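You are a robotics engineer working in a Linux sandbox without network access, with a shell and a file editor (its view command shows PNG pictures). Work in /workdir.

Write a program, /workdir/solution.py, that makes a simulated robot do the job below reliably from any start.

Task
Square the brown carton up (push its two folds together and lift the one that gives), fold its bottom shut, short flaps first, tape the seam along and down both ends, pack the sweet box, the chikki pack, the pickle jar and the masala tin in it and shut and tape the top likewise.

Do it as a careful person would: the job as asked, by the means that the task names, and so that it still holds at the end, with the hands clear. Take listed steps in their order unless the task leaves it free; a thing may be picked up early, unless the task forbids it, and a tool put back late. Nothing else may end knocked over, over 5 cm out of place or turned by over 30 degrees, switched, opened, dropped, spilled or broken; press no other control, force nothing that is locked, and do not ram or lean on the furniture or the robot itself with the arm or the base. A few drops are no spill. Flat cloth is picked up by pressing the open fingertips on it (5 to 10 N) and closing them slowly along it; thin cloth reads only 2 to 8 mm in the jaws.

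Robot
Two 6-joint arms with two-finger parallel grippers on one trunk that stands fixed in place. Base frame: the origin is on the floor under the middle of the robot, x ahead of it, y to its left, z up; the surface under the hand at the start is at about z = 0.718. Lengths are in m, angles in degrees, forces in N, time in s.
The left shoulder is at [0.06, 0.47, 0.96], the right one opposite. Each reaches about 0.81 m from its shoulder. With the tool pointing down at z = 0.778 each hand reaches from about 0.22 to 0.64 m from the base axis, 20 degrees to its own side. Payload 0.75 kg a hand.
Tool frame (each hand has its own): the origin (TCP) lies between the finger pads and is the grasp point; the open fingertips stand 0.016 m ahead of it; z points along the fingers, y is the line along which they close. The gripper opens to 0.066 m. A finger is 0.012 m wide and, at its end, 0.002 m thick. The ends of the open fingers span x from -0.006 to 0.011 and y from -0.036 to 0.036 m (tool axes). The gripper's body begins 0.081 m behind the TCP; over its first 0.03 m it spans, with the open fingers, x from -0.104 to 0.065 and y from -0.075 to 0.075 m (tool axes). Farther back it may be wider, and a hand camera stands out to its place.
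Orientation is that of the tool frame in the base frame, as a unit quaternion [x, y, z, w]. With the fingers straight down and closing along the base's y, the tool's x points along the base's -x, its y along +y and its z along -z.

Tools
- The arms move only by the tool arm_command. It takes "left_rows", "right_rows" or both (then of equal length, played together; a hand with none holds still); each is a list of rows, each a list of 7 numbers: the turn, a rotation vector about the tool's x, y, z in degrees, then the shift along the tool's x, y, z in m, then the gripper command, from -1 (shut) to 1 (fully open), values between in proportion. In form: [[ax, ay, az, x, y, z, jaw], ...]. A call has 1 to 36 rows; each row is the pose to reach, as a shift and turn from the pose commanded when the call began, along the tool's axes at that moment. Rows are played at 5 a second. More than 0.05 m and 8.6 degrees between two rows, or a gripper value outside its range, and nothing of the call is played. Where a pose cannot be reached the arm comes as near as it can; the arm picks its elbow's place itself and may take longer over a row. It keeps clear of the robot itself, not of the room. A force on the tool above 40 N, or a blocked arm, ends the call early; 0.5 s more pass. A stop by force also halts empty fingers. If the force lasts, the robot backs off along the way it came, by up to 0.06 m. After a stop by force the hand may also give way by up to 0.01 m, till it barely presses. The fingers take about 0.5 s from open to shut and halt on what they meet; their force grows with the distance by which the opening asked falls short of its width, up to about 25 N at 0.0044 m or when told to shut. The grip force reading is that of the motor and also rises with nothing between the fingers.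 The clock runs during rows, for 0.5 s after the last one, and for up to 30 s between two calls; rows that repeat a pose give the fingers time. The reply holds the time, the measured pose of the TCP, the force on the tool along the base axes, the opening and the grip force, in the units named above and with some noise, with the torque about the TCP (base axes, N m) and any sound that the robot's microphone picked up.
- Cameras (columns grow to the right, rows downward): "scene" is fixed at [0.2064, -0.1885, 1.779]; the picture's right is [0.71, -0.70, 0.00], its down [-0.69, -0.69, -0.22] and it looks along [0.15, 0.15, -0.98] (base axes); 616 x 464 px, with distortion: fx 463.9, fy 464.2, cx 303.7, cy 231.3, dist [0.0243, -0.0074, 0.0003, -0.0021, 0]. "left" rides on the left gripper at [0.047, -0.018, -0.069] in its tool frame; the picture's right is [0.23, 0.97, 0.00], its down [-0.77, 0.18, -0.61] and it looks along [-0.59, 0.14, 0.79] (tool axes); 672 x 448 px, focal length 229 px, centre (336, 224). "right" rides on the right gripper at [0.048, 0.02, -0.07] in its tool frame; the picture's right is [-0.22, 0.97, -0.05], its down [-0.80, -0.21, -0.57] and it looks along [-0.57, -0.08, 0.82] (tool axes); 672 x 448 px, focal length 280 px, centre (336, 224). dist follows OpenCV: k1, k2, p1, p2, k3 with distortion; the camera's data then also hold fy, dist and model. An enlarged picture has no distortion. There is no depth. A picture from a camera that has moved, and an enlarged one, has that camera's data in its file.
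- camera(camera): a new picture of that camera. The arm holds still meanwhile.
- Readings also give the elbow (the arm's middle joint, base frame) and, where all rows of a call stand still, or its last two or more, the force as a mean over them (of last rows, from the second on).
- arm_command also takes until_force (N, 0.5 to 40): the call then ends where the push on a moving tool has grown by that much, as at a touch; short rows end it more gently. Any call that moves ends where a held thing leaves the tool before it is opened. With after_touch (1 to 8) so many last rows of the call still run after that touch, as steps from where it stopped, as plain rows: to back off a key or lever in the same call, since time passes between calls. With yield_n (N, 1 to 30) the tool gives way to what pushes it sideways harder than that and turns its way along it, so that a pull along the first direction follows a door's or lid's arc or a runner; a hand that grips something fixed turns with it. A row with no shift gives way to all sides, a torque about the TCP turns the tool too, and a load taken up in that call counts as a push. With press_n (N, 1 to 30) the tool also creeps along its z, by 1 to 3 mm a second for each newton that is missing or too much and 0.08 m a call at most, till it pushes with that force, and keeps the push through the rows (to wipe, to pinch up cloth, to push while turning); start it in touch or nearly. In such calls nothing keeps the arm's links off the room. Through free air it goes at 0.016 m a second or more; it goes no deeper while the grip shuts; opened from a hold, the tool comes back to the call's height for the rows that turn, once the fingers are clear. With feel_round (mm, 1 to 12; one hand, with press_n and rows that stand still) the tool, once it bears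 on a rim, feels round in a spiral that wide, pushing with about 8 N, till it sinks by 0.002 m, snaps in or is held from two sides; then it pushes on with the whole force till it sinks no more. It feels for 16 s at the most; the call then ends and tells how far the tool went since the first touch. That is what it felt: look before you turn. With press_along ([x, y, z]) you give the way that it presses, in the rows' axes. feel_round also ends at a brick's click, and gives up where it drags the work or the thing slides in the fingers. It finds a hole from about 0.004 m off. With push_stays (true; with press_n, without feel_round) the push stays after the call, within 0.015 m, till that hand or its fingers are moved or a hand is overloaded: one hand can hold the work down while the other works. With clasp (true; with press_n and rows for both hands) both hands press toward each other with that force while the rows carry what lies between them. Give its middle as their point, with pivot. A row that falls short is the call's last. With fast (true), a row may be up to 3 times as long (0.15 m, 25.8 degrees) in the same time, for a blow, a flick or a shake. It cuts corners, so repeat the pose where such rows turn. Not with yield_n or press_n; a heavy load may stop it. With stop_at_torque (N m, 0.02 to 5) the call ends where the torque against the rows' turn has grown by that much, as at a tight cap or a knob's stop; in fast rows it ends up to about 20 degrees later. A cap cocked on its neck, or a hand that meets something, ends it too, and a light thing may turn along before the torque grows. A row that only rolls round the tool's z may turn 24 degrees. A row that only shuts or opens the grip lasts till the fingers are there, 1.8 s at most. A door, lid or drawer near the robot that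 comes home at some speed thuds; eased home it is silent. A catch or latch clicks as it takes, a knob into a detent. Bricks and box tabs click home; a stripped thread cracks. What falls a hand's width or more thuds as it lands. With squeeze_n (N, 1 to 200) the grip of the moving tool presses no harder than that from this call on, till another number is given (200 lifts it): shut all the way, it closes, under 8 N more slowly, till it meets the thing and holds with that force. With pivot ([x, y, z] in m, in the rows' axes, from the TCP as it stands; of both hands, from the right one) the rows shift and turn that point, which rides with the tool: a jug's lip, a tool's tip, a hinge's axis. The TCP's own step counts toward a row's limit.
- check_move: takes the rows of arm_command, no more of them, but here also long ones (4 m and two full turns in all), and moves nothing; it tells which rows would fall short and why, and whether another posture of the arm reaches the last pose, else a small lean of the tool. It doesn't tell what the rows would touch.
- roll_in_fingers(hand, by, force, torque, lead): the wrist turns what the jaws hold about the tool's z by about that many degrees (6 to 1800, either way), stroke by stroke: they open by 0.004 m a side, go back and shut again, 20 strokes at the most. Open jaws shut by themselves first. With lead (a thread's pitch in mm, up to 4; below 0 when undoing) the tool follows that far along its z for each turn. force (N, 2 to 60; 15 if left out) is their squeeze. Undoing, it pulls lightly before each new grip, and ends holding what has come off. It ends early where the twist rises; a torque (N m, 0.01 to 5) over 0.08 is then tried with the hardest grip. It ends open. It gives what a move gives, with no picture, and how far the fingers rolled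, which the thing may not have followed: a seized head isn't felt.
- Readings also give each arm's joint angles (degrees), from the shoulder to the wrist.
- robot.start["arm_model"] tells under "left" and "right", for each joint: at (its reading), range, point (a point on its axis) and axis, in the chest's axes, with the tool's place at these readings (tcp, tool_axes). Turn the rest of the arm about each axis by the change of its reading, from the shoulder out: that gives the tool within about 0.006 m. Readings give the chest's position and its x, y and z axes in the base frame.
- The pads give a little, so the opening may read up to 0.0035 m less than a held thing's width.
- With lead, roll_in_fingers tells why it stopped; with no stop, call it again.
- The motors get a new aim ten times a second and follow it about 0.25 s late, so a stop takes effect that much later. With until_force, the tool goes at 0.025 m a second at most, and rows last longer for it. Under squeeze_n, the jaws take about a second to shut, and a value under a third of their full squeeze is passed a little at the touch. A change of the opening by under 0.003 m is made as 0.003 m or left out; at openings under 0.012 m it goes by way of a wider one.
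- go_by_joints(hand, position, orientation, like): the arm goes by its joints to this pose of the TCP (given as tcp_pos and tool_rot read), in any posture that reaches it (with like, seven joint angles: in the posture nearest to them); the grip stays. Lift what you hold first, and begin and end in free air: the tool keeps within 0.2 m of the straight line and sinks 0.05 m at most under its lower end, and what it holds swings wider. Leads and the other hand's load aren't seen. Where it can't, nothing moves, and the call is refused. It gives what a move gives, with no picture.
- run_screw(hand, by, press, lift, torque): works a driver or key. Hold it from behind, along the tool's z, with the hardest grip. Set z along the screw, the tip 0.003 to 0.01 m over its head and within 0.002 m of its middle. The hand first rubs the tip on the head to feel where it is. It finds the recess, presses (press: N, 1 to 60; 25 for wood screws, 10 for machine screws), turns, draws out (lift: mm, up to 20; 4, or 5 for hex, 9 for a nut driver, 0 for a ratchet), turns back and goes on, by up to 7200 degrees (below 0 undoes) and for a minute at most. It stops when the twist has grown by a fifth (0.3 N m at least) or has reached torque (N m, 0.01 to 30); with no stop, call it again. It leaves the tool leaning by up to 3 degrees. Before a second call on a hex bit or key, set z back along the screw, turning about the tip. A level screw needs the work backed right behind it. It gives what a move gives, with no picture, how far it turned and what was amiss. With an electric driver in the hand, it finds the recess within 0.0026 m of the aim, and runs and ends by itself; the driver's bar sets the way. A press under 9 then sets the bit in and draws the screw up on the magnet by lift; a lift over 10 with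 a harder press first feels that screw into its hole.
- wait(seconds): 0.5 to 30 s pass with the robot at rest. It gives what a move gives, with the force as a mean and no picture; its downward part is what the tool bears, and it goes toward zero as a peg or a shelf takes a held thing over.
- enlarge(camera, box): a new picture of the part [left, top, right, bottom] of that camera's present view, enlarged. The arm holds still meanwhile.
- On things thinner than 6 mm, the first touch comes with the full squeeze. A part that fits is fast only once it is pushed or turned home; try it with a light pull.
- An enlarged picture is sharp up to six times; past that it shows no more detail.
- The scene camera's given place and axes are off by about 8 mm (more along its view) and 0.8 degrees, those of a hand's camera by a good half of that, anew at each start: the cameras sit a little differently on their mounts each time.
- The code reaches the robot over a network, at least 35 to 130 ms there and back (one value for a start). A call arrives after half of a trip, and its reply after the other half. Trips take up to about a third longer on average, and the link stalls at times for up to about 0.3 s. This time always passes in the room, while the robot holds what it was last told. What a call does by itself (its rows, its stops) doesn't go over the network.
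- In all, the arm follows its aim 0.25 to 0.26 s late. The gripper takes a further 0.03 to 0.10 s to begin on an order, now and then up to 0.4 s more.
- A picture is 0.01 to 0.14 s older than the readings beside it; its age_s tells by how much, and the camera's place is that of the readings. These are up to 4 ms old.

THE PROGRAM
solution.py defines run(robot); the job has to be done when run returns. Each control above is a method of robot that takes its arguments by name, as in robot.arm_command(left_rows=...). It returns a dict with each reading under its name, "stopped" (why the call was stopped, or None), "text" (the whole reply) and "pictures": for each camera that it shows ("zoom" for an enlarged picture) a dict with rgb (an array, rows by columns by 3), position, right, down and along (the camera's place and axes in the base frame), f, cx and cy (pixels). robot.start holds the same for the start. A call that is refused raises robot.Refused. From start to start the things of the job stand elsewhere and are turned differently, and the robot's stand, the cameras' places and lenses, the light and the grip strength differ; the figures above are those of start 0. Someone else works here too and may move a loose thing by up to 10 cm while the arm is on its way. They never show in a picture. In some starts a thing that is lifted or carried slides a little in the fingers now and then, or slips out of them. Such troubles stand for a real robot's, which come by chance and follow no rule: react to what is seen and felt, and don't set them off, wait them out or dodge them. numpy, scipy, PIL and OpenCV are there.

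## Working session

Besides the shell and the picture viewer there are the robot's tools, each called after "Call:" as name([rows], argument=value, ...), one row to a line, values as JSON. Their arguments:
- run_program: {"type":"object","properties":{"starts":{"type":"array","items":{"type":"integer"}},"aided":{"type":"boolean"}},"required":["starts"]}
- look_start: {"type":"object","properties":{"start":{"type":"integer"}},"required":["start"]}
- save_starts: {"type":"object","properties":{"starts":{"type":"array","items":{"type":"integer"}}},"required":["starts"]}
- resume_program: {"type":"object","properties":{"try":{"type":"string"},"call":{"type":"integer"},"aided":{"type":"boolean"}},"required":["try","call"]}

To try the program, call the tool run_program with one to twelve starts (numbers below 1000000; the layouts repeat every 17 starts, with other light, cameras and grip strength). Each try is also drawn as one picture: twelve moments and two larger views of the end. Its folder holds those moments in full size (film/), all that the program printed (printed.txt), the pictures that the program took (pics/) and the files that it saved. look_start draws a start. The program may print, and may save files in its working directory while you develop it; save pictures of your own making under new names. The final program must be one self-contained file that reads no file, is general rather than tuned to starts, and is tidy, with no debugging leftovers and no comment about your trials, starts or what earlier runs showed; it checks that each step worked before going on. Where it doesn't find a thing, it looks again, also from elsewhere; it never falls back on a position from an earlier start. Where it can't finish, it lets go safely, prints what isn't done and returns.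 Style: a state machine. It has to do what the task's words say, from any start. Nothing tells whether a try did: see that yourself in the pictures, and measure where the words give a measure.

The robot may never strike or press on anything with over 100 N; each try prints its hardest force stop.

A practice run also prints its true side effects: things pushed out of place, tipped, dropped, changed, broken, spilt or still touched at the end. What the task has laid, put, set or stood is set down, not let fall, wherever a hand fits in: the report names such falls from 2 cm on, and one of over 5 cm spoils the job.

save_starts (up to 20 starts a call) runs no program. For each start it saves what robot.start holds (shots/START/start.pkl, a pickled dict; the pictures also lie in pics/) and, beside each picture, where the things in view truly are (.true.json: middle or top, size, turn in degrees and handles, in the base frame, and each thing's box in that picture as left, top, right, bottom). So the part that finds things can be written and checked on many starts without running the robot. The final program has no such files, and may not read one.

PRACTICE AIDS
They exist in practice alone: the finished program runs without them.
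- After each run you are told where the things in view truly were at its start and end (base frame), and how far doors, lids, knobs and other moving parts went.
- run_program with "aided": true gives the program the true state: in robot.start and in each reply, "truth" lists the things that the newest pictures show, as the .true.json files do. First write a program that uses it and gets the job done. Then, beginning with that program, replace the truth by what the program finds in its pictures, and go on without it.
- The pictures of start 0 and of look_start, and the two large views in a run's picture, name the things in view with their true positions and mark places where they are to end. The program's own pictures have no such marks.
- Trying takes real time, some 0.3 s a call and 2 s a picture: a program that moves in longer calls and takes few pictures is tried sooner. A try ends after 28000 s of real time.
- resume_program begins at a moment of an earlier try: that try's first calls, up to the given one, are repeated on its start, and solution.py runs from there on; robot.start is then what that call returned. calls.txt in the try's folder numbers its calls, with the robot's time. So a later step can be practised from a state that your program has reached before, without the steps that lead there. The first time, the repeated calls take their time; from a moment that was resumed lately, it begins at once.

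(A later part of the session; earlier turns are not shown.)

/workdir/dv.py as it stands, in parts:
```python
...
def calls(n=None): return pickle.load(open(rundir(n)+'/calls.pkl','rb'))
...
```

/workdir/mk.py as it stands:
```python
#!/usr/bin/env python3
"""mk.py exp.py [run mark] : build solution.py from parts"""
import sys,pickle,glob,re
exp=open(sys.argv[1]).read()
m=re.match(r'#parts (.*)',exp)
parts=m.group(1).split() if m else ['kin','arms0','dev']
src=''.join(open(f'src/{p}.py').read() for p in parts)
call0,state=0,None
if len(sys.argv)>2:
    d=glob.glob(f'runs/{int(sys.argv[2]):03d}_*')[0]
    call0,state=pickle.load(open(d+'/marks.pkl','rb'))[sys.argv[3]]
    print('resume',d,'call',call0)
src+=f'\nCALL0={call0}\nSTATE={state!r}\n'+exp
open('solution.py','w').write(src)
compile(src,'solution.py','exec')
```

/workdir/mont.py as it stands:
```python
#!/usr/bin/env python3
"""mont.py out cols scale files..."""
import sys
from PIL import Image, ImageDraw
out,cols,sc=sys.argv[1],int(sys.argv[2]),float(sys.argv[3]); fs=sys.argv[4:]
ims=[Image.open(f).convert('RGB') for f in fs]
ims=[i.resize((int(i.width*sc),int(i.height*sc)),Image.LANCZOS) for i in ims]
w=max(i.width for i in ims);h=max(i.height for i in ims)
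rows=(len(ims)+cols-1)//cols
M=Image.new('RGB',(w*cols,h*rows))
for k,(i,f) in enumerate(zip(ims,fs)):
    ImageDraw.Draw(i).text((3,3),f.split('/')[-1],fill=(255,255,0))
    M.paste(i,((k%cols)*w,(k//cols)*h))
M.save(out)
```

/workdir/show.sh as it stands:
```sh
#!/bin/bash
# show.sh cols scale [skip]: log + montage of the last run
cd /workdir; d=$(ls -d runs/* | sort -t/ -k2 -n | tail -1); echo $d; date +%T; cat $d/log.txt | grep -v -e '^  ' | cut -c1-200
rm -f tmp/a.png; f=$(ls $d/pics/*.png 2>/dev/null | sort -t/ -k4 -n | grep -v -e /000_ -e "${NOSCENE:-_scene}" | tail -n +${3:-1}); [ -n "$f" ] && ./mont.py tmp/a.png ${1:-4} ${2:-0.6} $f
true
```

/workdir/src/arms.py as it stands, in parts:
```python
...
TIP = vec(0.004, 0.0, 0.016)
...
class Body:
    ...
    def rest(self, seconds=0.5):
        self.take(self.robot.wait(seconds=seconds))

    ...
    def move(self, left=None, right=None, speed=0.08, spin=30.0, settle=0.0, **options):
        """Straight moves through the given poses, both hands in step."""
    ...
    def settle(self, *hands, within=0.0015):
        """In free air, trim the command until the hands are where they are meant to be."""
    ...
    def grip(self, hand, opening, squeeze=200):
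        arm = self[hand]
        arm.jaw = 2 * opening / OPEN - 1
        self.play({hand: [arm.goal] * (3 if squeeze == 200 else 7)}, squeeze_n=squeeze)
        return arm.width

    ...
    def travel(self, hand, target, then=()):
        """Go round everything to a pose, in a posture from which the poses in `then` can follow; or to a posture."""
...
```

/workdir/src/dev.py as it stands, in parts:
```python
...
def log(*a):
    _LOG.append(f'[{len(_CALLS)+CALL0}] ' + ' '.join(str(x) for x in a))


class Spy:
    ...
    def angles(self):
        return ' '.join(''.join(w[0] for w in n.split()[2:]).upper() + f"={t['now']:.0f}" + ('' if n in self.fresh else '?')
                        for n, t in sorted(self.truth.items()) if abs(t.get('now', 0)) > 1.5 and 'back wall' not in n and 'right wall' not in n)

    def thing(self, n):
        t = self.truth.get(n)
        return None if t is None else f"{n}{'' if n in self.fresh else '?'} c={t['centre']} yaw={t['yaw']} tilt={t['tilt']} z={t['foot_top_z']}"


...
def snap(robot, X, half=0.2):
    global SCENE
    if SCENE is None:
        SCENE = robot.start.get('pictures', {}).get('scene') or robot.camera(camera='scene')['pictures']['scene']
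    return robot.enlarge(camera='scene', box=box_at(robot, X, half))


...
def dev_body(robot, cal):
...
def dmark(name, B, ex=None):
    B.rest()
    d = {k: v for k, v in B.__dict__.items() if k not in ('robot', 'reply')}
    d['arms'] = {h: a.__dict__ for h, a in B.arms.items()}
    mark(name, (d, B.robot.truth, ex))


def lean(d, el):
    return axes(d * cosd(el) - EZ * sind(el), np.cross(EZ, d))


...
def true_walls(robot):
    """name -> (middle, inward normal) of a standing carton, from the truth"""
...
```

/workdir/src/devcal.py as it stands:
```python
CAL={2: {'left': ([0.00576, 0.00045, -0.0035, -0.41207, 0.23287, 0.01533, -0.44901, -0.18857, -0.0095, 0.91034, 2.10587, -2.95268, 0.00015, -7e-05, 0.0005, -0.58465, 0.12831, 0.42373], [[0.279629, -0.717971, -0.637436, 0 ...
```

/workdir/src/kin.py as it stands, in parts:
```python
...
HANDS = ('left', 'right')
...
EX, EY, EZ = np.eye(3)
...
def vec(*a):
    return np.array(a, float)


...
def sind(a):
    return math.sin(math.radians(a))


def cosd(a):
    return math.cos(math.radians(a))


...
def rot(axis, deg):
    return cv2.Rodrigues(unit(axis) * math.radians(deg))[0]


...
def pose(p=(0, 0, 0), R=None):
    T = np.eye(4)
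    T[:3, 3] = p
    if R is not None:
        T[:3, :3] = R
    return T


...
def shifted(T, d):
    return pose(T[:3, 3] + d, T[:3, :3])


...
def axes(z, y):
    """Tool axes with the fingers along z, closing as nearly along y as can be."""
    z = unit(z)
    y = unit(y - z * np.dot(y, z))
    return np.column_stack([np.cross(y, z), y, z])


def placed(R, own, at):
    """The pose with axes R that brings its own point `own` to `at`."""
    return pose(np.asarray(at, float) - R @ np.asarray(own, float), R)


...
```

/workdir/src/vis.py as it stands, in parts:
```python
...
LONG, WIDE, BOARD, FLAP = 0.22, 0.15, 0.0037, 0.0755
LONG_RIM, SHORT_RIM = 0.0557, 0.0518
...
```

Call:
resume_program(try="025_start2", call=96, aided=true)

```text
start 2: the program ran to its end; ended at 235 s after 32 calls; force stops 0; side effects: none; picture: runs/036_start2/film.png
truly, at the start (base frame, m): brown carton middle [0.467, -0.07, 0.713], turned -84.0 degrees; sweet box middle [0.398, 0.142, 0.728], turned 170.0 degrees; brown carton inside top [0.418, -0.075, 0.79], turned -84.0 degrees; chikki pack middle [0.403, 0.253, 0.725], turned 167.0 degrees; pickle jar middle [0.271, 0.347, 0.74], turned 69.0 degrees; masala tin middle [0.287, 0.13, 0.734], turned -77.0 degrees; brown carton front bottom flap middle [0.374, -0.079, 0.713], turned to 0.0 degrees (shut 90.0, open 0.0); brown carton left bottom flap middle [0.374, -0.044, 0.719], turned to 0.0 degrees (shut 90.0, open 0.0); brown carton back bottom flap middle [0.388, -0.229, 0.722], turned to 0.0 degrees (shut 90.0, open 0.0); brown carton left wall middle [0.464, -0.035, 0.719], turned to 2.0 degrees (shut 90.0, open 0.0); brown carton back wall middle [0.482, -0.22, 0.722], turned to 178.0 degrees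 (shut 90.0, open 0.0); brown carton left top flap middle [0.553, -0.027, 0.719], turned to 0.0 degrees (shut 90.0, open 0.0); brown carton front top flap middle [0.561, -0.061, 0.713], turned to 0.0 degrees (shut 90.0, open 0.0); brown carton back top flap middle [0.575, -0.21, 0.722], turned to 0.0 degrees (shut 90.0, open 0.0); red tape gun middle [0.501, -0.437, 0.74], turned 9.0 degrees
truly, at the end (base frame, m): brown carton middle [0.308, -0.037, 0.843], turned -89.0 degrees; sweet box middle [0.442, 0.485, 0.728], turned 90.0 degrees; brown carton inside top [0.384, -0.035, 0.892], turned -89.0 degrees; chikki pack middle [0.55, 0.484, 0.725], turned 90.0 degrees; pickle jar middle [0.271, 0.347, 0.74], turned 69.0 degrees; masala tin middle [0.317, 0.482, 0.734], turned -47.0 degrees; brown carton left bottom flap middle [0.383, 0.04, 0.904], turned to 75.3 degrees (shut 90.0, open 0.0); brown carton right bottom flap middle [0.385, -0.109, 0.904], turned to 76.2 degrees (shut 90.0, open 0.0); brown carton back bottom flap middle [0.462, -0.032, 0.937], turned to -1.5 degrees (shut 90.0, open 0.0); brown carton front bottom flap middle [0.307, -0.037, 0.937], turned to -1.4 degrees (shut 90.0, open 0.0); brown carton right wall middle [0.387, -0.146, 0.843], turned to 90.6 degrees (shut 90.0, open 0.0); brown carton left wall middle [0.382, 0.077, 0.843], turned to 90.6 degrees (shut 90.0, open 0.0); brown carton back wall middle [0.461, -0.032, 0.843], turned to 89.4 degrees (shut 90.0, open 0.0); brown carton right top flap middle [0.387, -0.146, 0.753], turned to -0.0 degrees (shut 90.0, open 0.0); brown carton left top flap middle [0.382, 0.077, 0.753], turned to 0.0 degrees (shut 90.0, open 0.0); brown carton back top flap middle [0.461, -0.032, 0.749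], turned to 0.6 degrees (shut 90.0, open 0.0)
truly, parts that move: brown carton front bottom flap turns from 90 (shut) to 0 (open) degrees: 0 at the start, -6.1 to 0.2 on the way, -1.4 at the end; brown carton left bottom flap turns from 90 (shut) to 0 (open) degrees: 0 at the start, 0 to 141.9 on the way, 75.3 at the end; brown carton back bottom flap turns from 90 (shut) to 0 (open) degrees: 0 at the start, -7.4 to 0 on the way, -1.5 at the end; brown carton left wall turns from 90 (shut) to 0 (open) degrees: 2 at the start, 2 to 90.8 on the way, 90.6 at the end; brown carton back wall turns from 90 (shut) to 0 (open) degrees: 178 at the start, 89.2 to 178 on the way, 89.4 at the end; brown carton left top flap turns from 90 (shut) to 0 (open) degrees: 0 at the start, 0 to 0 on the way, 0 at the end; brown carton front top flap turns from 90 (shut) to 0 (open) degrees: 0 at the start, 0 to 1.7 on the way, 1.3 at the end; brown carton back top flap turns from 90 (shut) to 0 (open) degrees: 0 at the start, -0.2 to 1 on the way, 0.6 at the end
```

```bash
cd /workdir && ./show.sh 4 0.7
```

```text
runs/036_start2
10:34:59
[102] (22, 89, -17, 0) LW=82 RBF=3  c=[0.313, -0.032, 0.843] yaw=-88.0 tilt=90  [[0, 1, -1], [1, -1, 1]]
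[103] (42, 76, -17, 4) LBF=17 LW=82 RBF=18  c=[0.314, -0.032, 0.843] yaw=-88.0 tilt=90  [[-1, -2, 9], [4, -2, 9]]
[104] (58, 58, -17, 4) BBF=-4 FBF=-4 LBF=42 LW=82 RBF=42  c=[0.312, -0.032, 0.843] yaw=-88.0 tilt=90  [[-2, -2, 4], [1, 0, 7]]
[105] (68, 40, -10, 4) BBF=-7 FBF=-6 LBF=53 LW=83 RBF=55  c=[0.313, -0.033, 0.843] yaw=-89.0 tilt=90  [[-2, -2, 9], [1, 0, 9]]
[106] (72, 24, 3, 4) BBF=-7 FBF=-6 LBF=61 LW=84 RBF=65  c=[0.312, -0.033, 0.843] yaw=-89.0 tilt=90  [[-1, -3, 12], [-1, 3, 12]]
[107] (66, 12, 12, 4) BBF=-2 FTF=2 LBF=83 LW=87 RBF=83  c=[0.308, -0.025, 0.843] yaw=-90.0 tilt=90  [[-3, -2, -3], [-1, 0, -2]]
[108] (55, 2, 20, 5) FTF=2 LBF=94 LW=87 RBF=94  c=[0.308, -0.024, 0.843] yaw=-90.0 tilt=90  [[-2, 0, -7], [0, 0, -2]]
[109] (45, -2, 30, 5) FTF=2 LBF=98 LW=87 RBF=99  c=[0.308, -0.024, 0.843] yaw=-90.0 tilt=90  [[-1, 1, -6], [-1, 0, 0]]
[110] MARK held
[111] (45, 25, 30, 2) FTF=2 LBF=71 LW=88 RBF=64  c=[0.308, -0.024, 0.843] yaw=-90.0 tilt=90  [[-1, 1, -6], [-1, -2, -6]]
[112] (35, 70, 30, 0) LBF=53 LW=87 RBF=53  c=[0.308, -0.025, 0.843] yaw=-90.0 tilt=90  [[-1, 0, -3], [0, -1, -3]]
[113] (45, 40, 20, 3) LBF=59 LW=87 RBF=53  c=[0.308, -0.025, 0.843] yaw=-90.0 tilt=90  [[-1, 2, -7], [-1, -3, -7]]
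[114] (48, 15, 20, 5) LBF=84 LW=87 RBF=81  c=[0.308, -0.025, 0.843] yaw=-90.0 tilt=90  [[0, 2, -9], [-1, -3, -6]]
[115] (45, -2, 30, 5) LBF=98 LW=87 RBF=99  c=[0.308, -0.025, 0.843] yaw=-90.0 tilt=90  [[-1, 1, -6], [-1, 0, -1]]
[116] MARK held
[117] (42, -10, 38, 6) LBF=109 LW=87 RBF=117  c=[0.308, -0.025, 0.843] yaw=-90.0 tilt=90  [[-2, 1, -7], [-1, 0, -2]]
[118] (37, -18, 46, 7) LBF=121 LW=87 RBF=125  c=[0.308, -0.025, 0.843] yaw=-90.0 tilt=90  [[-3, 1, -10], [-1, 3, 2]]
[119] (30, -24, 55, 8) LBF=135 LW=88 RBF=134  c=[0.307, -0.029, 0.843] yaw=-89.0 tilt=90  [[-5, 1, -13], [-2, 5, 4]]
[120] (24, -28, 62, 8) LBF=142 LW=88 RBF=141  c=[0.306, -0.03, 0.843] yaw=-89.0 tilt=90  [[-5, 1, -13], [-2, 7, 5]]
[123] (40, 0, 45, 2) LBF=94 LW=91 RBF=98  c=[0.308, -0.037, 0.843] yaw=-89.0 tilt=90  [[0, 1, -4], [0, -1, -2]]
[124] (40, 30, 35, 0) LBF=75 LW=91 RBF=76  c=[0.308, -0.037, 0.843] yaw=-89.0 tilt=90  [[0, 0, -2], [0, 0, -2]]
[125] (30, 70, 30, 0) LBF=75 LW=91 RBF=76  c=[0.308, -0.037, 0.843] yaw=-89.0 tilt=90  [[-1, 1, -1], [0, -1, -3]]
[128] MARK short
```

```bash
cd /workdir
cat exp/e16.py exp/e9.py; cut -c1-1500 src/devcal.py | head -c 1800
```

```text
#parts kin vis arms dev devcal
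def main(robot):
    cal=CAL[2]; B,ex=dev_body(robot,cal)
    def st(t): log(t,robot.angles(),robot.thing('brown carton')[12:-16])
    zt=B.table; yaw=-86.3; u=rot(EZ,yaw)@EX; v=np.cross(EZ,u)
    hl=vec(0,0.0769,0)
    K0=placed(np.column_stack([u,EZ,-v]),hl-EZ*LONG_RIM,(0.435,-0.019,0.865))
    def G(d,el): 
        z=EX*sind(20)-EZ*cosd(20)
        return placed(axes(z*cosd(el)-EY*sind(el),EY),TIP,hl+EZ*FLAP+EX*0.01+z*d)
    way=[K0@T for T in (shifted(G(-0.035,42),EY*0.03),G(0,30),G(0.03,20),shifted(G(0.055,6),EY*0.003))]
    K=pose((0.39,-0.07,zt+FLAP+2*LONG_RIM),rot(EZ,-15))
    def mid(t,s,z):
        a,b=apply(K0,hl-EZ*LONG_RIM),apply(K,hl-EZ*LONG_RIM)
        return placed(rot(EZ,yaw*(1-s)-15*s)@rot(EX,90-90*t),hl-EZ*LONG_RIM,(a*(1-s)+b*s)*(1,1,0)+EZ*(zt+z)+EY*0.08*sind(180*t)**0.5)
    turn=[mid(*a)@G(0.055,0) for a in ((0.07,0,0.175),(0.17,0.1,0.2),(0.33,0.3,0.21),(0.5,0.5,0.21),(0.67,0.7,0.2),(0.83,0.9,0.175),(1,1,0.145),(1,1,0.131))]
    log(np.array(B.posture_for('left',way+turn))[::6].round(0))
    B.grip('left',0.04); B.travel('left',way[0],way[1:]+turn); B.settle('left')
    B.move(left=way[1:],speed=0.05); B.grip('left',0); st('pinched')
    B['left'].weight=(0.8,vec(0,0,0.06))
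    B.move(left=turn[:2],speed=0.05); B.move(left=turn[2:-1],speed=0.08,spin=25)
    B['left'].weight=(0.0,vec(0,0,0.06))
    B.move(left=turn[-1],speed=0.03); st('down'); rp(B,'left')
    B.things['carton']=(K@pose((0,0,-LONG_RIM)),vec(0.125,0.08,0.131))
    dmark('stood',B,K)
    for a in (10,20,35):
        B.move(left=K@turned(G(0.055,0),hl,EX,-a),spin=20); st(-a)
    B.grip('right',0)
    for s,k in ((1,'R'),(-1,'L')):
        c,W=true_walls(robot); h,n=W[k]; Y=K[:3,1]
        pts=((-0.02,0.10,20),(-0.015,0.062,20),(0.012,0.062,18),(0.034,0.056,15),(0.034,0.035,13),(0.034,0.02,12),(0.032,0,10),(0.03,-0.014,8),(0.028,-0.028,8),(0.025,-0.035,8),(0.03,0,10),(0.03,0.05,15),(0.03,0.11,20))
        way=[placed(axes(Y*sind(tl)-EZ*cosd(tl),-K[:3,0]),TIP,h+n*x+np.cross(EZ,n)*-s*0.02+EZ*(z+0.002)) for x,z,tl in pts]
        if s>0: B.travel('right',way[0],way[1:])
        else: B.move(right=way[0])
        B.settle('right')
        for T,p in list(zip(way,pts))[1:]:
            B.move(right=T,speed=0.04); st(p[:2])
        robot.camera(camera='left'); robot.camera(camera='right')
    dmark('short',B,K)
#parts kin vis arms dev devcal
def main(robot):
    cal=CAL[2]; B,ex=dev_body(robot,cal)
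    def st(t): log(t,'LW',lw(robot),robot.thing('brown carton'))
    zt=B.table; yaw=-86.5
    o=vec(0.433,0.001,zt); u=rot(EZ,yaw)@EX; v=np.cross(EZ,u)
    P=lambda a,b,z:o+a*u+b*v+z*EZ
    HK=vec(0.004,-0.0337,0.004)
    def RR(a,el=78):
        return placed(axes(-u*cosd(el)-EZ*sind(el),-u),HK,P(0.1137+0.15*cosd(a),0,0.0037+0.15*sind(a)))
    B['right'].push=(-u*2-EZ*5,HK)
    B.move(right=[RR(a) for a in (100,110,120,130)],speed=0.05); st('over')
    B.press('right',-EZ*15,HK); st('hard')
    B['right'].push=(-u*2-EZ*4,HK)
    B.move(right=[RR(a) for a in (120,110,100,90,80)],speed=0.05)
    B['right'].push=(0*u,HK); B.move(right=shifted(RR(70),EZ*0.04),speed=0.03); st('let go')
    B.things['carton']=(pose(P(0.01,0,0.08),rot(EZ,yaw)),vec(0.13,0.131,0.08))
    B.move(right=shifted(RR(70),EZ*0.06+u*0.15))
    dmark('tube',B)
    box=B.things.pop('red tape gun')
    for el,gx in ((70,-0.069),(50,-0.069)):
        g=robot.truth['red tape gun']; R=rot(EZ,g['yaw']); G=pose(vec(*g['centre'][:2],zt)-R@vec(-0.0365,-0.0087,0),R)
        T=G@placed(lean(EX,el),(0.004,0,0.006),(gx,-0.024,0.018))
        B.travel('right',shifted(T,EZ*0.07-R@EX*0.005)); B.settle('right'); log(robot.thing('red tape gun'))
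        B.move(right=[shifted(T,-R@EX*0.005),T],speed=0.05); rp(B,'right'); B.grip('right',0); rp(B,'right'); log(robot.thing('red tape gun'))
        robot.camera(camera='right')
        B.move(right=shifted(T,EZ*0.04),speed=0.03); rp(B,'right'); log(robot.thing('red tape gun')); B.rest(10); rp(B,'right'); log(robot.thing('red tape gun'),B.reply['right_grasp_force'])
        robot.camera(camera='right')
        B.move(right=shifted(T,EZ*0.003),speed=0.03); B.grip('right',OPEN); B.move(right=shifted(T,EZ*0.07-R@EX*0.01)); log(robot.thing('red tape gun'))

CAL={2: {'left': ([0.00576, 0.00045, -0.0035, -0.41207, 0.23287, 0.01533, -0.44901, -0.18857, -0.0095, 0.91034, 2.10587, -2.95268, 0.00015, -7e-05, 0.0005, -0.58465, 0.12831, 0.42373], [[0.279629, -0.717971, -0.637436, 0.060979], [0.957352, 0.258774, 0.1285, -0.018046], [0.072693, -0.646184, 0.759712, -0.075097], [0.0, 0.0, 0.0, 1.0]]), 'right': ([-0.00147, 0.00113, -0.00014, 0.08874, -0.08256, 0.01514, 0.43428, 0.07691, 0.27901, -1.99442, -0.73758, -0.71109, -0.00149, 0.0004, 0.0014, 0.32787, 0.07739, -0.2578], [[-0.355918, -0.784548, -0.507746, 0.055182], [0.934461, -0.304767, -0.184121, 0.011708], [-0.010292, -0.540001, 0.841601, -0.064472], [0.0, 0.0, 0.0, 1.0]]), 'carton': [0.4672, -0.0703, -84.4387, 0.7109], 'truth': {'brown carton': {'name': 'brown carton', 'centre': [0.467, -0.07, 0.713], 'size': [0.22, 0.111, 0.004], 'yaw': -84.0, 'tilt': 0, 'foot_top_z': [0.711, 0.715]}, 'sweet box': {'name': 'sweet box', 'centre': [0.398, 0.142, 0.728], 'size': [0.113, 0.049, 0.034], 'yaw': 170.0, 'tilt': 0, 'foot_top_z': [0.711, 0.745]}, 'chikki pack': {'name': 'chikki pack', 'centre': [0.403, 0.253, 0.725], 'size': [0.084, 0.046, 0.027], 'yaw': 167.0, 'tilt': 0, 'foot_top_z': [0.711, 0.738]}, 'pickle jar': {'name': 'pickle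 jar', 'centre': [0.271, 0.347, 0.74], 'size': [0.055, 0.055, 0.058], 'yaw': 69.0, 'tilt': 0, 'foot_top_z': [0.711, 0.769]}, 'masala tin': {'name': 'masala tin', 'centre': [0.287, 0.13, 0.734], 'size': [0.051, 0.051, 0.045], 'yaw': -77.0, 'tilt': 0, 'foot_top_z'
```

View /workdir/tmp/a.png

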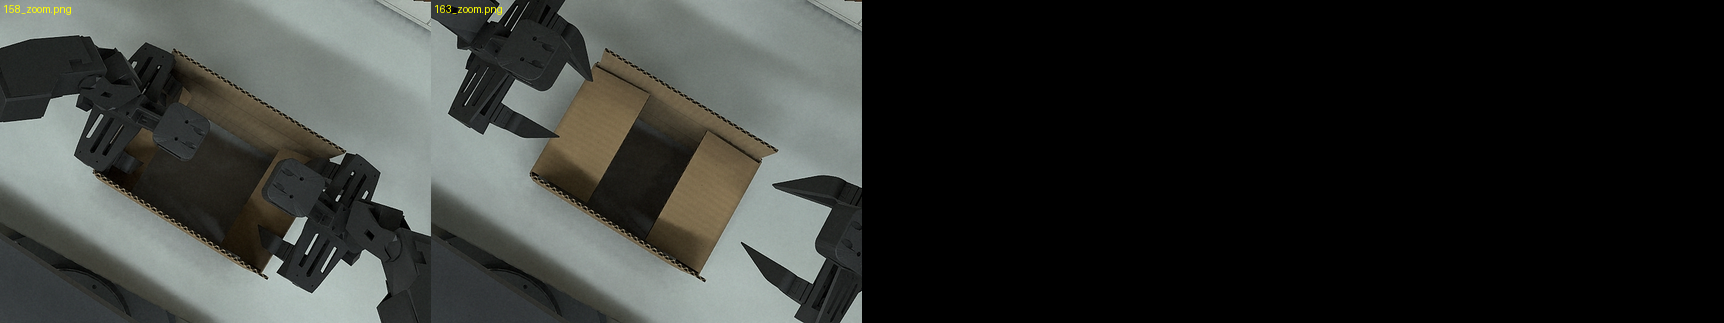

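```bash
cd /workdir && cat >> src/dev.py <<'E'


def true_rim(robot, near_yaw):
    tr = robot.truth
    f = tr['brown carton']; c = np.array(tr['brown carton inside top']['centre']) if 'brown carton inside top' in tr else true_walls(robot)[0]
    yaw = near_yaw + (f['yaw'] - near_yaw + 90) % 180 - 90
    return pose((c[0], c[1], f['centre'][2] + LONG_RIM), rot(EZ, yaw))


def stat(B, t):
    r = B.robot
    log(t, r.angles(), r.thing('brown carton')[12:-16], [((B[h].tool - B[h].aim)[:3, 3] * 1000).round().astype(int).tolist() for h in HANDS])
E
cat > exp/e21.py <<'E'
#parts kin vis arms dev devcal
def main(robot):
    cal=CAL[2]; B,ex=dev_body(robot,cal)
    K0=true_rim(robot,-89); log(K0[:3,3]); K=pose((0.41,-0.04,K0[2,3]),rot(EZ,-15))
    B.things['carton']=(K0@pose((0,0,-LONG_RIM)),vec(0.115,0.08,0.131))
    def G(d): return placed(axes(-EZ,EY),TIP,(0,-0.0775,FLAP-d))
    way=[K0@G(-0.03),K0@G(0.055),shifted(K0@G(0.055),EZ*0.008),shifted(K@G(0.055),EZ*0.008),K@G(0.055),K@G(-0.03)]
    B.grip('right',0.04); B.travel('right',way[0],way[1:]); B.settle('right')
    B.move(right=way[1],speed=0.05); B.grip('right',0); stat(B,'pinched')
    B.move(right=way[2:5],speed=0.05); stat(B,'turned'); B.grip('right',0.04); B.move(right=way[5]); stat(B,'free')
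    K=true_rim(robot,-15); log(K[:3,3])
    B.things['carton']=(K@pose((0,0,-LONG_RIM)),vec(0.115,0.08,0.131))
    def P(s,X,z,el,*_):
        n=-EY*s
        return K@placed(lean(n,el),vec(0.0093,0,0.016),-n*0.0769+n*X/1000+EZ*z/1000)
    steps=[(-12,105,-17,0),(22,89,-17,0),(42,76,-17,5),(58,58,-17,6),(68,40,-10,6),(70,24,3,6),(64,12,12,6),(55,2,20,8),(50,0,25,9),(45,25,30,2),(35,70,30,0)]
    for h,s in (('left',1),('right',-1)):
        B.grip(h,0.066); B.travel(h,P(s,*steps[0]),[P(s,*a) for a in steps]); B.settle(h)
    dmark('turned',B,K)
    for a in steps[1:]:
        for h in HANDS: B[h].push=(-EZ*a[3],TIP)
        B.move(left=P(1,*a),right=P(-1,*a),speed=0.03,spin=20); stat(B,a)
        if a is steps[8]: snap(robot,K[:3,3]); dmark('held',B,K)
    B.move(left=P(1,0,110,30),right=P(-1,0,110,30)); snap(robot,K[:3,3])
    dmark('long',B,K)
E
./mk.py exp/e21.py 36 short && python3 dry.py
```

```text
resume runs/036_start2 call 128
UNREACHABLE left
0.798 []
0.798 []
0.773 []
0.758 []
0.748 []
0.744 []
0.741 []
0.741 []
0.741 []
0.74 []
0.74 []
0.753 []
Traceback (most recent call last):
  File "/workdir/dry.py", line 32, in <module>
    try: main(spy); print('dry ok')
         ~~~~^^^^^
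  File "<string>", line 861, in main
  File "<string>", line 619, in travel
Trouble: the left hand cannot reach its work

['[128] free LBF=75? LW=91? RBF=76? ? c=[0.308, -0.037, 0.843] yaw=-89.0 tilt=90  [[-1, 2, -3], [0, 0, 0]]', '[128] [ 0.3845 -0.0345  0.8987]']
```

Call:
resume_program(try="036_start2", call=128, aided=true)

```text
start 2: the program ran to its end; ended at 274 s after 17 calls; force stops 1, the hardest at 40 N; side effects: carton back bottom is still touched; carton front bottom is still touched; picture: runs/037_start2/film.png
truly, at the start (base frame, m): brown carton middle [0.467, -0.07, 0.713], turned -84.0 degrees; sweet box middle [0.398, 0.142, 0.728], turned 170.0 degrees; brown carton inside top [0.418, -0.075, 0.79], turned -84.0 degrees; chikki pack middle [0.403, 0.253, 0.725], turned 167.0 degrees; pickle jar middle [0.271, 0.347, 0.74], turned 69.0 degrees; masala tin middle [0.287, 0.13, 0.734], turned -77.0 degrees; brown carton front bottom flap middle [0.374, -0.079, 0.713], turned to 0.0 degrees (shut 90.0, open 0.0); brown carton left bottom flap middle [0.374, -0.044, 0.719], turned to 0.0 degrees (shut 90.0, open 0.0); brown carton back bottom flap middle [0.388, -0.229, 0.722], turned to 0.0 degrees (shut 90.0, open 0.0); brown carton left wall middle [0.464, -0.035, 0.719], turned to 2.0 degrees (shut 90.0, open 0.0); brown carton back wall middle [0.482, -0.22, 0.722], turned to 178.0 degrees (shut 90.0, open 0.0); brown carton left top flap middle [0.553, -0.027, 0.719], turned to 0.0 degrees (shut 90.0, open 0.0); brown carton front top flap middle [0.561, -0.061, 0.713], turned to 0.0 degrees (shut 90.0, open 0.0); brown carton back top flap middle [0.575, -0.21, 0.722], turned to 0.0 degrees (shut 90.0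, open 0.0); red tape gun middle [0.501, -0.437, 0.74], turned 9.0 degrees
truly, at the end (base frame, m): brown carton middle [0.407, -0.111, 0.843], turned -16.0 degrees; sweet box middle [0.442, 0.485, 0.728], turned 90.0 degrees; brown carton inside top [0.428, -0.037, 0.892], turned -16.0 degrees; chikki pack middle [0.55, 0.484, 0.725], turned 90.0 degrees; pickle jar middle [0.271, 0.347, 0.74], turned 69.0 degrees; brown carton front bottom flap middle [0.409, -0.103, 0.936], turned to 11.4 degrees (shut 90.0, open 0.0); brown carton back bottom flap middle [0.447, 0.03, 0.936], turned to 11.3 degrees (shut 90.0, open 0.0); brown carton right bottom flap middle [0.5, -0.058, 0.903], turned to 76.2 degrees (shut 90.0, open 0.0); brown carton left bottom flap middle [0.356, -0.016, 0.904], turned to 76.1 degrees (shut 90.0, open 0.0); brown carton back wall middle [0.449, 0.037, 0.843], turned to 90.1 degrees (shut 90.0, open 0.0); brown carton left wall middle [0.321, -0.006, 0.843], turned to 89.9 degrees (shut 90.0, open 0.0); brown carton front top flap middle [0.406, -0.112, 0.749], turned to -2.2 degrees (shut 90.0, open 0.0); brown carton back top flap middle [0.449, 0.035, 0.749], turned to 3.8 degrees (shut 90.0, open 0.0); brown carton left top flap middle [0.321, -0.006, 0.753], turned to 0.0 degrees (shut 90.0, open 0.0); red tape gun middle [0.501, -0.437, 0.74], turned 9.0 degrees; leaflet middle [0.827, -0.089, 0.844], turned -88.0 degrees
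truly, parts that move: brown carton front bottom flap turns from 90 (shut) to 0 (open) degrees: 0 at the start, -6.1 to 11.7 on the way, 11.4 at the end; brown carton left bottom flap turns from 90 (shut) to 0 (open) degrees: 0 at the start, 0 to 141.9 on the way, 76.1 at the end; brown carton back bottom flap turns from 90 (shut) to 0 (open) degrees: 0 at the start, -7.4 to 11.7 on the way, 11.3 at the end; brown carton left wall turns from 90 (shut) to 0 (open) degrees: 2 at the start, 2 to 90.8 on the way, 89.9 at the end; brown carton back wall turns from 90 (shut) to 0 (open) degrees: 178 at the start, 89.2 to 178 on the way, 90.1 at the end; brown carton left top flap turns from 90 (shut) to 0 (open) degrees: 0 at the start, 0 to 0 on the way, 0 at the end; brown carton front top flap turns from 90 (shut) to 0 (open) degrees: 0 at the start, -2.2 to 1.7 on the way, -2.2 at the end; brown carton back top flap turns from 90 (shut) to 0 (open) degrees: 0 at the start, -0.2 to 3.8 on the way, 3.8 at the end
row 4 (right hand): the force on the tool passed its limit at 40 N (the readings are from after the stop); the commanded pose is now the measured one
```

```bash
cd /workdir && ./show.sh 2 0.7
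```

```text
runs/037_start2
10:37:47
[128] [ 0.3845 -0.0345  0.8987]
[133] pinched LBF=75 LW=87 RBF=76  c=[0.307, -0.037, 0.843] yaw=-89.0 tilt=90  [[-1, 2, -3], [0, 2, 1]]
[134] turned LBF=75 LW=87 RBF=76  c=[0.394, -0.114, 0.843] yaw=-15.0 tilt=90  [[-1, 2, -3], [1, 0, 0]]
[136] free LBF=75 LW=87 RBF=76  c=[0.394, -0.114, 0.843] yaw=-15.0 tilt=90  [[-1, 2, -3], [1, -1, 0]]
[136] [ 0.4175 -0.0408  0.8987]
[142] MARK turned
[143] (22, 89, -17, 0) LBF=75 LW=87 RBF=76  c=[0.394, -0.114, 0.843] yaw=-15.0 tilt=90  [[1, 0, -1], [0, -1, 0]]
[144] (42, 76, -17, 5) BBF=12 BTF=2 FBF=12 LBF=76 LW=90 RBF=76  c=[0.4, -0.113, 0.843] yaw=-16.0 tilt=90  [[3, 3, 10], [4, -6, 12]]
[145] TEXT stops so far: 1, the hardest at 40 N
[145] TEXT stopped in row 4 (right hand): the force on the tool passed its limit at 40 N (the readings are from after the stop); the commanded pose is now the measured one
[145] Traceback (most recent call last):
<run_path>.Trouble: a move was stopped: stopped in row 4 (right hand): the force on the tool passed its limit at 40 N (the readings are from after the stop); the commanded pose is now the measured one
```

```bash
cd /workdir
cat > exp/e22.py <<'E'
#parts kin vis arms dev devcal
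def main(robot):
    cal=CAL[2]; B,ex=dev_body(robot,cal)
    K0=true_rim(robot,-89)
    B.things['carton']=(K0@pose((0,0,-LONG_RIM)),vec(0.115,0.08,0.131))
    def P(s,X,z): return K0@placed(axes(EY*sind(10)-EZ*cosd(10),-EX),TIP,(-s*(0.1118-X/1000),0.026,z/1000-0.0039))
    for h,s in (('left',1),('right',-1)):
        B.grip(h,0.045); B.travel(h,P(s,14,105)); B.settle(h)
    for z in (20,-10,-30):
        for h in HANDS: B[h].push=(-EZ*(5 if z<0 else 0),TIP)
        B.move(left=P(1,14,z),right=P(-1,14,z),speed=0.04); stat(B,z)
    for X,w in ((10,0.03),(6,0.02),(3,0.012),(2,0)):
        B.move(left=P(1,X,-31),right=P(-1,X,-31),speed=0.005,opening=w); stat(B,(X,w,B['left'].width,B['right'].width))
    B.rest(); stat(B,(B['left'].width,B['right'].width))
    B.move(left=P(1,14,-25),right=P(-1,14,-25),speed=0.01,opening=0.045); stat(B,'open')
    for h in HANDS: B[h].push=(0*EZ,TIP)
    B.move(left=P(1,14,105),right=P(-1,14,105),speed=0.05); stat(B,'free')
    B.move(left=P(1,-100,120))
    dmark('short',B,K0)
E
./mk.py exp/e22.py 36 short && python3 dry.py
```

```text
resume runs/036_start2 call 128
dry ok
```

Call:
resume_program(try="036_start2", call=128, aided=true)

```text
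start 2: the program ran to its end; ended at 260 s after 12 calls; force stops 0; side effects: carton right is still touched; carton left is still touched; carton left bottom is still touched; carton right bottom is still touched; picture: runs/038_start2/film.png
truly, at the start (base frame, m): brown carton middle [0.467, -0.07, 0.713], turned -84.0 degrees; sweet box middle [0.398, 0.142, 0.728], turned 170.0 degrees; brown carton inside top [0.418, -0.075, 0.79], turned -84.0 degrees; chikki pack middle [0.403, 0.253, 0.725], turned 167.0 degrees; pickle jar middle [0.271, 0.347, 0.74], turned 69.0 degrees; masala tin middle [0.287, 0.13, 0.734], turned -77.0 degrees; brown carton front bottom flap middle [0.374, -0.079, 0.713], turned to 0.0 degrees (shut 90.0, open 0.0); brown carton left bottom flap middle [0.374, -0.044, 0.719], turned to 0.0 degrees (shut 90.0, open 0.0); brown carton back bottom flap middle [0.388, -0.229, 0.722], turned to 0.0 degrees (shut 90.0, open 0.0); brown carton left wall middle [0.464, -0.035, 0.719], turned to 2.0 degrees (shut 90.0, open 0.0); brown carton back wall middle [0.482, -0.22, 0.722], turned to 178.0 degrees (shut 90.0, open 0.0); brown carton left top flap middle [0.553, -0.027, 0.719], turned to 0.0 degrees (shut 90.0, open 0.0); brown carton front top flap middle [0.561, -0.061, 0.713], turned to 0.0 degrees (shut 90.0, open 0.0); brown carton back top flap middle [0.575, -0.21, 0.722], turned to 0.0 degrees (shut 90.0, open 0.0); red tape gun middle [0.501, -0.437, 0.74], turned 9.0 degrees
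truly, at the end (base frame, m): brown carton middle [0.308, -0.035, 0.843], turned -89.0 degrees; sweet box middle [0.442, 0.485, 0.728], turned 90.0 degrees; brown carton inside top [0.384, -0.033, 0.892], turned -89.0 degrees; chikki pack middle [0.55, 0.484, 0.725], turned 90.0 degrees; pickle jar middle [0.271, 0.347, 0.74], turned 69.0 degrees; masala tin middle [0.317, 0.482, 0.734], turned -47.0 degrees; brown carton right bottom flap middle [0.387, -0.136, 0.857], turned to 165.3 degrees (shut 90.0, open 0.0); brown carton left bottom flap middle [0.382, 0.069, 0.857], turned to 167.4 degrees (shut 90.0, open 0.0); brown carton right wall middle [0.387, -0.146, 0.843], turned to 89.1 degrees (shut 90.0, open 0.0); brown carton left wall middle [0.382, 0.078, 0.843], turned to 89.1 degrees (shut 90.0, open 0.0); brown carton back wall middle [0.461, -0.033, 0.843], turned to 90.9 degrees (shut 90.0, open 0.0); brown carton left top flap middle [0.382, 0.078, 0.753], turned to 0.0 degrees (shut 90.0, open 0.0); brown carton back bottom flap middle [0.462, -0.033, 0.937], turned to -1.5 degrees (shut 90.0, open 0.0); brown carton front bottom flap middle [0.307, -0.035, 0.937], turned to -1.4 degrees (shut 90.0, open 0.0); brown carton back top flap middle [0.461, -0.033, 0.749], turned to 0.9 degrees (shut 90.0, open 0.0); brown carton front top flap middle [0.308, -0.035, 0.749], turned to 0.7 degrees (shut 90.0, open 0.0)
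truly, parts that move: brown carton front bottom flap turns from 90 (shut) to 0 (open) degrees: 0 at the start, -1.4 to 0 on the way, -1.4 at the end; brown carton left bottom flap turns from 90 (shut) to 0 (open) degrees: 0 at the start, 0 to 167.4 on the way, 167.4 at the end; brown carton back bottom flap turns from 90 (shut) to 0 (open) degrees: 0 at the start, -1.5 to 0 on the way, -1.5 at the end; brown carton left wall turns from 90 (shut) to 0 (open) degrees: 2 at the start, 2 to 90.6 on the way, 89.1 at the end; brown carton back wall turns from 90 (shut) to 0 (open) degrees: 178 at the start, 89.4 to 178 on the way, 90.9 at the end; brown carton left top flap turns from 90 (shut) to 0 (open) degrees: 0 at the start, 0 to 0 on the way, 0 at the end; brown carton front top flap turns from 90 (shut) to 0 (open) degrees: 0 at the start, 0 to 1 on the way, 0.7 at the end; brown carton back top flap turns from 90 (shut) to 0 (open) degrees: 0 at the start, 0 to 1.2 on the way, 0.9 at the end
ed']))
<run_path>.Trouble: a move was stopped: stopped in row 3 (left hand): the held thing left the tool; the commanded pose is now the measured one
```

```bash
cd /workdir && ./show.sh 2 0.7
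```

```text
runs/038_start2
10:40:41
[135] 20 LBF=75 LW=91 RBF=76  c=[0.308, -0.037, 0.843] yaw=-89.0 tilt=90  [[0, -1, 0], [-1, 2, 1]]
[136] -10 LBF=114 LW=91 RBF=114  c=[0.308, -0.037, 0.843] yaw=-89.0 tilt=90  [[-1, 0, -6], [-1, 2, -5]]
[137] -30 LBF=134 LW=91 RBF=134  c=[0.308, -0.037, 0.843] yaw=-89.0 tilt=90  [[-1, -1, -6], [-2, 2, -5]]
[138] (10, 0.03, 0.0306, 0.0315) LBF=145 LW=90 RBF=145  c=[0.308, -0.035, 0.843] yaw=-89.0 tilt=90  [[-1, -1, -7], [-3, 2, -6]]
[139] (6, 0.02, 0.0186, 0.0205) LBF=157 LW=89 RBF=156  c=[0.307, -0.035, 0.843] yaw=-89.0 tilt=90  [[-3, -2, -8], [-2, 2, -7]]
[140] TEXT stopped in row 3 (left hand): the held thing left the tool; the commanded pose is now the measured one
[140] Traceback (most recent call last):
<run_path>.Trouble: a move was stopped: stopped in row 3 (left hand): the held thing left the tool; the commanded pose is now the measured one
```

```bash
cd /workdir
cat > exp/e22.py <<'E'
#parts kin vis arms dev devcal
def main(robot):
    cal=CAL[2]; B,ex=dev_body(robot,cal)
    K0=true_rim(robot,-89)
    B.things['carton']=(K0@pose((0,0,-LONG_RIM)),vec(0.115,0.08,0.131))
    def P(s,X,z): return K0@placed(axes(EY*sind(10)-EZ*cosd(10),-EX),TIP,(-s*(0.1118-X/1000),0.026,z/1000-0.0039))
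    for h,s in (('left',1),('right',-1)):
        B.grip(h,0.045); B.travel(h,P(s,14,105)); B.settle(h)
    for X,z in ((14,20),(14,-10),(10,-22),(3,-27)):
        for h in HANDS: B[h].push=(-EZ*(3 if z<0 else 0),TIP)
        B.move(left=P(1,X,z),right=P(-1,X,z),speed=0.04); stat(B,z)
    for h in HANDS: B.grip(h,0); stat(B,(B['left'].width,B['right'].width))
    for h in HANDS: B.grip(h,0.045)
    for h in HANDS: B[h].push=(0*EZ,TIP)
    B.move(left=[P(1,14,-10),P(1,14,105)],right=[P(-1,14,-10),P(-1,14,105)],speed=0.05); stat(B,'free')
    B.move(left=P(1,-150,120))
    K=pose((0.41,-0.04,K0[2,3]),rot(EZ,-15))
    def G(d): return placed(axes(-EZ,EY),TIP,(0,-0.0775,FLAP-d))
    way=[K0@G(-0.03),K0@G(0.055),shifted(K0@G(0.055),EZ*0.008),shifted(K@G(0.055),EZ*0.008),K@G(0.055),K@G(-0.03)]
    B.grip('right',0.04); B.travel('right',way[0],way[1:]); B.settle('right')
    B.move(right=way[1],speed=0.05); B.grip('right',0); stat(B,'pinched')
    B.move(right=way[2:5],speed=0.05); stat(B,'turned'); B.grip('right',0.04); B.move(right=way[5]); stat(B,'free')
    if robot.fresh: K=true_rim(robot,-15); log(K[:3,3])
    B.things['carton']=(K@pose((0,0,-LONG_RIM)),vec(0.115,0.08,0.131))
    def P(s,X,z,el,*_):
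        n=-EY*s
        return K@placed(lean(n,el),vec(0.0093,0,0.016),-n*0.0769+n*X/1000+EZ*z/1000)
    steps=[(-12,105,-17,0),(22,89,-17,0),(42,76,-17,5),(58,58,-17,6),(68,40,-10,6),(70,24,3,6),(64,12,12,6),(55,2,20,8),(50,0,25,9),(45,25,30,2),(35,70,30,0)]
    for h,s in (('left',1),('right',-1)):
        B.grip(h,0.066); B.travel(h,P(s,*steps[0]),[P(s,*a) for a in steps]); B.settle(h)
    dmark('turned',B,K)
    for a in steps[1:]:
        for h in HANDS: B[h].push=(-EZ*a[3],TIP)
        B.move(left=P(1,*a),right=P(-1,*a),speed=0.03,spin=20); stat(B,a)
        if a is steps[8]: snap(robot,K[:3,3]); dmark('held',B,K)
    B.move(left=P(1,0,110,30),right=P(-1,0,110,30)); snap(robot,K[:3,3])
    dmark('long',B,K)
E
./mk.py exp/e22.py 36 short && python3 dry.py
```

```text
resume runs/036_start2 call 128
dry ok
```

Call:
resume_program(try="036_start2", call=128, aided=true)

```text
start 2: the program ran to its end; ended at 319 s after 46 calls; force stops 0; side effects: none; picture: runs/039_start2/film.png
truly, at the start (base frame, m): brown carton middle [0.467, -0.07, 0.713], turned -84.0 degrees; sweet box middle [0.398, 0.142, 0.728], turned 170.0 degrees; brown carton inside top [0.418, -0.075, 0.79], turned -84.0 degrees; chikki pack middle [0.403, 0.253, 0.725], turned 167.0 degrees; pickle jar middle [0.271, 0.347, 0.74], turned 69.0 degrees; masala tin middle [0.287, 0.13, 0.734], turned -77.0 degrees; brown carton front bottom flap middle [0.374, -0.079, 0.713], turned to 0.0 degrees (shut 90.0, open 0.0); brown carton left bottom flap middle [0.374, -0.044, 0.719], turned to 0.0 degrees (shut 90.0, open 0.0); brown carton back bottom flap middle [0.388, -0.229, 0.722], turned to 0.0 degrees (shut 90.0, open 0.0); brown carton left wall middle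 [0.464, -0.035, 0.719], turned to 2.0 degrees (shut 90.0, open 0.0); brown carton back wall middle [0.482, -0.22, 0.722], turned to 178.0 degrees (shut 90.0, open 0.0); brown carton left top flap middle [0.553, -0.027, 0.719], turned to 0.0 degrees (shut 90.0, open 0.0); brown carton front top flap middle [0.561, -0.061, 0.713], turned to 0.0 degrees (shut 90.0, open 0.0); brown carton back top flap middle [0.575, -0.21, 0.722], turned to 0.0 degrees (shut 90.0, open 0.0); red tape gun middle [0.501, -0.437, 0.74], turned 9.0 degrees
truly, at the end (base frame, m): brown carton middle [0.398, -0.091, 0.843], turned -16.0 degrees; sweet box middle [0.442, 0.485, 0.728], turned 90.0 degrees; brown carton inside top [0.419, -0.017, 0.892], turned -16.0 degrees; chikki pack middle [0.55, 0.484, 0.725], turned 90.0 degrees; pickle jar middle [0.271, 0.347, 0.74], turned 69.0 degrees; masala tin middle [0.317, 0.482, 0.734], turned -47.0 degrees; brown carton back bottom flap middle [0.438, 0.028, 0.923], turned to 48.1 degrees (shut 90.0, open 0.0); brown carton front bottom flap middle [0.406, -0.063, 0.923], turned to 49.4 degrees (shut 90.0, open 0.0); brown carton left bottom flap middle [0.35, 0.0, 0.889], turned to 97.9 degrees (shut 90.0, open 0.0); brown carton right bottom flap middle [0.494, -0.036, 0.889], turned to 97.8 degrees (shut 90.0, open 0.0); brown carton back wall middle [0.446, 0.055, 0.842], turned to 92.6 degrees (shut 90.0, open 0.0); brown carton left wall middle [0.314, 0.012, 0.842], turned to 87.4 degrees (shut 90.0, open 0.0); brown carton right wall middle [0.529, -0.048, 0.842], turned to 87.4 degrees (shut 90.0, open 0.0); brown carton left top flap middle [0.314, 0.012, 0.753], turned to 0.0 degrees (shut 90.0, open 0.0); red tape gun middle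 [0.501, -0.437, 0.74], turned 9.0 degrees
truly, parts that move: brown carton front bottom flap turns from 90 (shut) to 0 (open) degrees: 0 at the start, -1.4 to 90.5 on the way, 49.4 at the end; brown carton left bottom flap turns from 90 (shut) to 0 (open) degrees: 0 at the start, 0 to 172 on the way, 97.9 at the end; brown carton back bottom flap turns from 90 (shut) to 0 (open) degrees: 0 at the start, -1.5 to 88.5 on the way, 48.1 at the end; brown carton left wall turns from 90 (shut) to 0 (open) degrees: 2 at the start, 2 to 90.6 on the way, 87.4 at the end; brown carton back wall turns from 90 (shut) to 0 (open) degrees: 178 at the start, 89.4 to 178 on the way, 92.6 at the end; brown carton left top flap turns from 90 (shut) to 0 (open) degrees: 0 at the start, 0 to 0 on the way, 0 at the end; brown carton front top flap turns from 90 (shut) to 0 (open) degrees: 0 at the start, -2.3 to 7.4 on the way, -2.3 at the end; brown carton back top flap turns from 90 (shut) to 0 (open) degrees: 0 at the start, -5.1 to 18.7 on the way, 18.7 at the end
```

```bash
cd /workdir && ./show.sh 2 0.7
```

```text
runs/039_start2
10:42:06
[135] 20 LBF=75 LW=91 RBF=76  c=[0.308, -0.037, 0.843] yaw=-89.0 tilt=90  [[0, 0, 0], [-1, 2, 1]]
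[136] -10 LBF=108 LW=91 RBF=110  c=[0.308, -0.037, 0.843] yaw=-89.0 tilt=90  [[0, 0, -2], [-1, 2, -2]]
[137] -22 LBF=125 LW=91 RBF=125  c=[0.308, -0.037, 0.843] yaw=-89.0 tilt=90  [[0, -1, -2], [-1, 2, 0]]
[138] -27 LBF=137 LW=90 RBF=134  c=[0.307, -0.037, 0.843] yaw=-89.0 tilt=90  [[-1, -2, -3], [-1, 5, -1]]
[139] (0.0063, 0.045) LBF=172 LW=88 RBF=133  c=[0.307, -0.036, 0.843] yaw=-89.0 tilt=90  [[-1, -1, -4], [0, 3, -1]]
[140] (0.0063, 0.0063) LBF=172 LW=89 RBF=172  c=[0.31, -0.033, 0.843] yaw=-88.0 tilt=90  [[1, 2, -4], [2, -1, -1]]
[143] free LBF=98 LW=88 RBF=98  c=[0.309, -0.033, 0.843] yaw=-88.0 tilt=90  [[-1, 1, -1], [-1, 1, -1]]
[148] pinched LBF=98 LW=87 RBF=98  c=[0.308, -0.033, 0.843] yaw=-89.0 tilt=90  [[-1, -1, 0], [2, 2, 1]]
[149] turned LBF=98 LW=87 RBF=98  c=[0.39, -0.115, 0.843] yaw=-15.0 tilt=90  [[-1, -1, 0], [1, -1, 1]]
[151] free LBF=98 LW=87 RBF=98  c=[0.391, -0.116, 0.843] yaw=-15.0 tilt=90  [[-1, -1, 0], [1, -2, 0]]
[151] [ 0.414  -0.0425  0.8987]
[158] MARK turned
[159] (22, 89, -17, 0) LBF=98 LW=87 RBF=98  c=[0.391, -0.116, 0.843] yaw=-15.0 tilt=90  [[1, 1, 0], [1, -1, 1]]
[160] (42, 76, -17, 5) BBF=13 FBF=15 LBF=98 LW=87 RBF=98  c=[0.391, -0.116, 0.843] yaw=-15.0 tilt=90  [[1, 1, 8], [1, -2, 11]]
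[161] (58, 58, -17, 6) BBF=25 BTF=-5 FBF=48 FTF=7 LBF=98 LW=87 RBF=98  c=[0.389, -0.124, 0.842] yaw=-15.0 tilt=90  [[1, -1, 18], [0, -1, 1]]
[162] (68, 40, -10, 6) BBF=51 BTF=7 FBF=61 FTF=-2 LBF=98 LW=87 RBF=98  c=[0.393, -0.108, 0.843] yaw=-15.0 tilt=90  [[1, 0, 12], [1, -3, -4]]
[163] (70, 24, 3, 6) BBF=68 BTF=14 FBF=69 FTF=-2 LBF=98 LW=87 RBF=98  c=[0.396, -0.098, 0.843] yaw=-15.0 tilt=91  [[1, 1, 4], [0, -2, -2]]
[164] (64, 12, 12, 6) BBF=79 BTF=18 FBF=79 FTF=-2 LBF=98 LW=87 RBF=98  c=[0.397, -0.092, 0.843] yaw=-15.0 tilt=91  [[-1, 1, -1], [0, -1, -3]]
[165] (55, 2, 20, 8) BBF=88 BTF=19 FBF=90 FTF=-2 LBF=98 LW=87 RBF=98  c=[0.398, -0.09, 0.843] yaw=-15.0 tilt=91  [[-4, -3, -5], [0, 0, 0]]
[166] (50, 0, 25, 9) BBF=88 BTF=19 FBF=90 FTF=-2 LBF=98 LW=87 RBF=98  c=[0.398, -0.09, 0.843] yaw=-15.0 tilt=91  [[-5, -4, -3], [0, 0, 2]]
[169] MARK held
[170] (45, 25, 30, 2) BBF=70 BTF=19? FBF=49 FTF=-2? LBF=98 LW=87 RBF=98  c=[0.399, -0.088, 0.843] yaw=-16.0 tilt=90  [[-2, -1, -3], [0, -1, -6]]
[171] (35, 70, 30, 0) BBF=48 BTF=19? FBF=49 FTF=-2? LBF=98 LW=87 RBF=98  c=[0.398, -0.091, 0.843] yaw=-16.0 tilt=90  [[0, 1, -2], [-1, -1, -2]]
[174] MARK long
```

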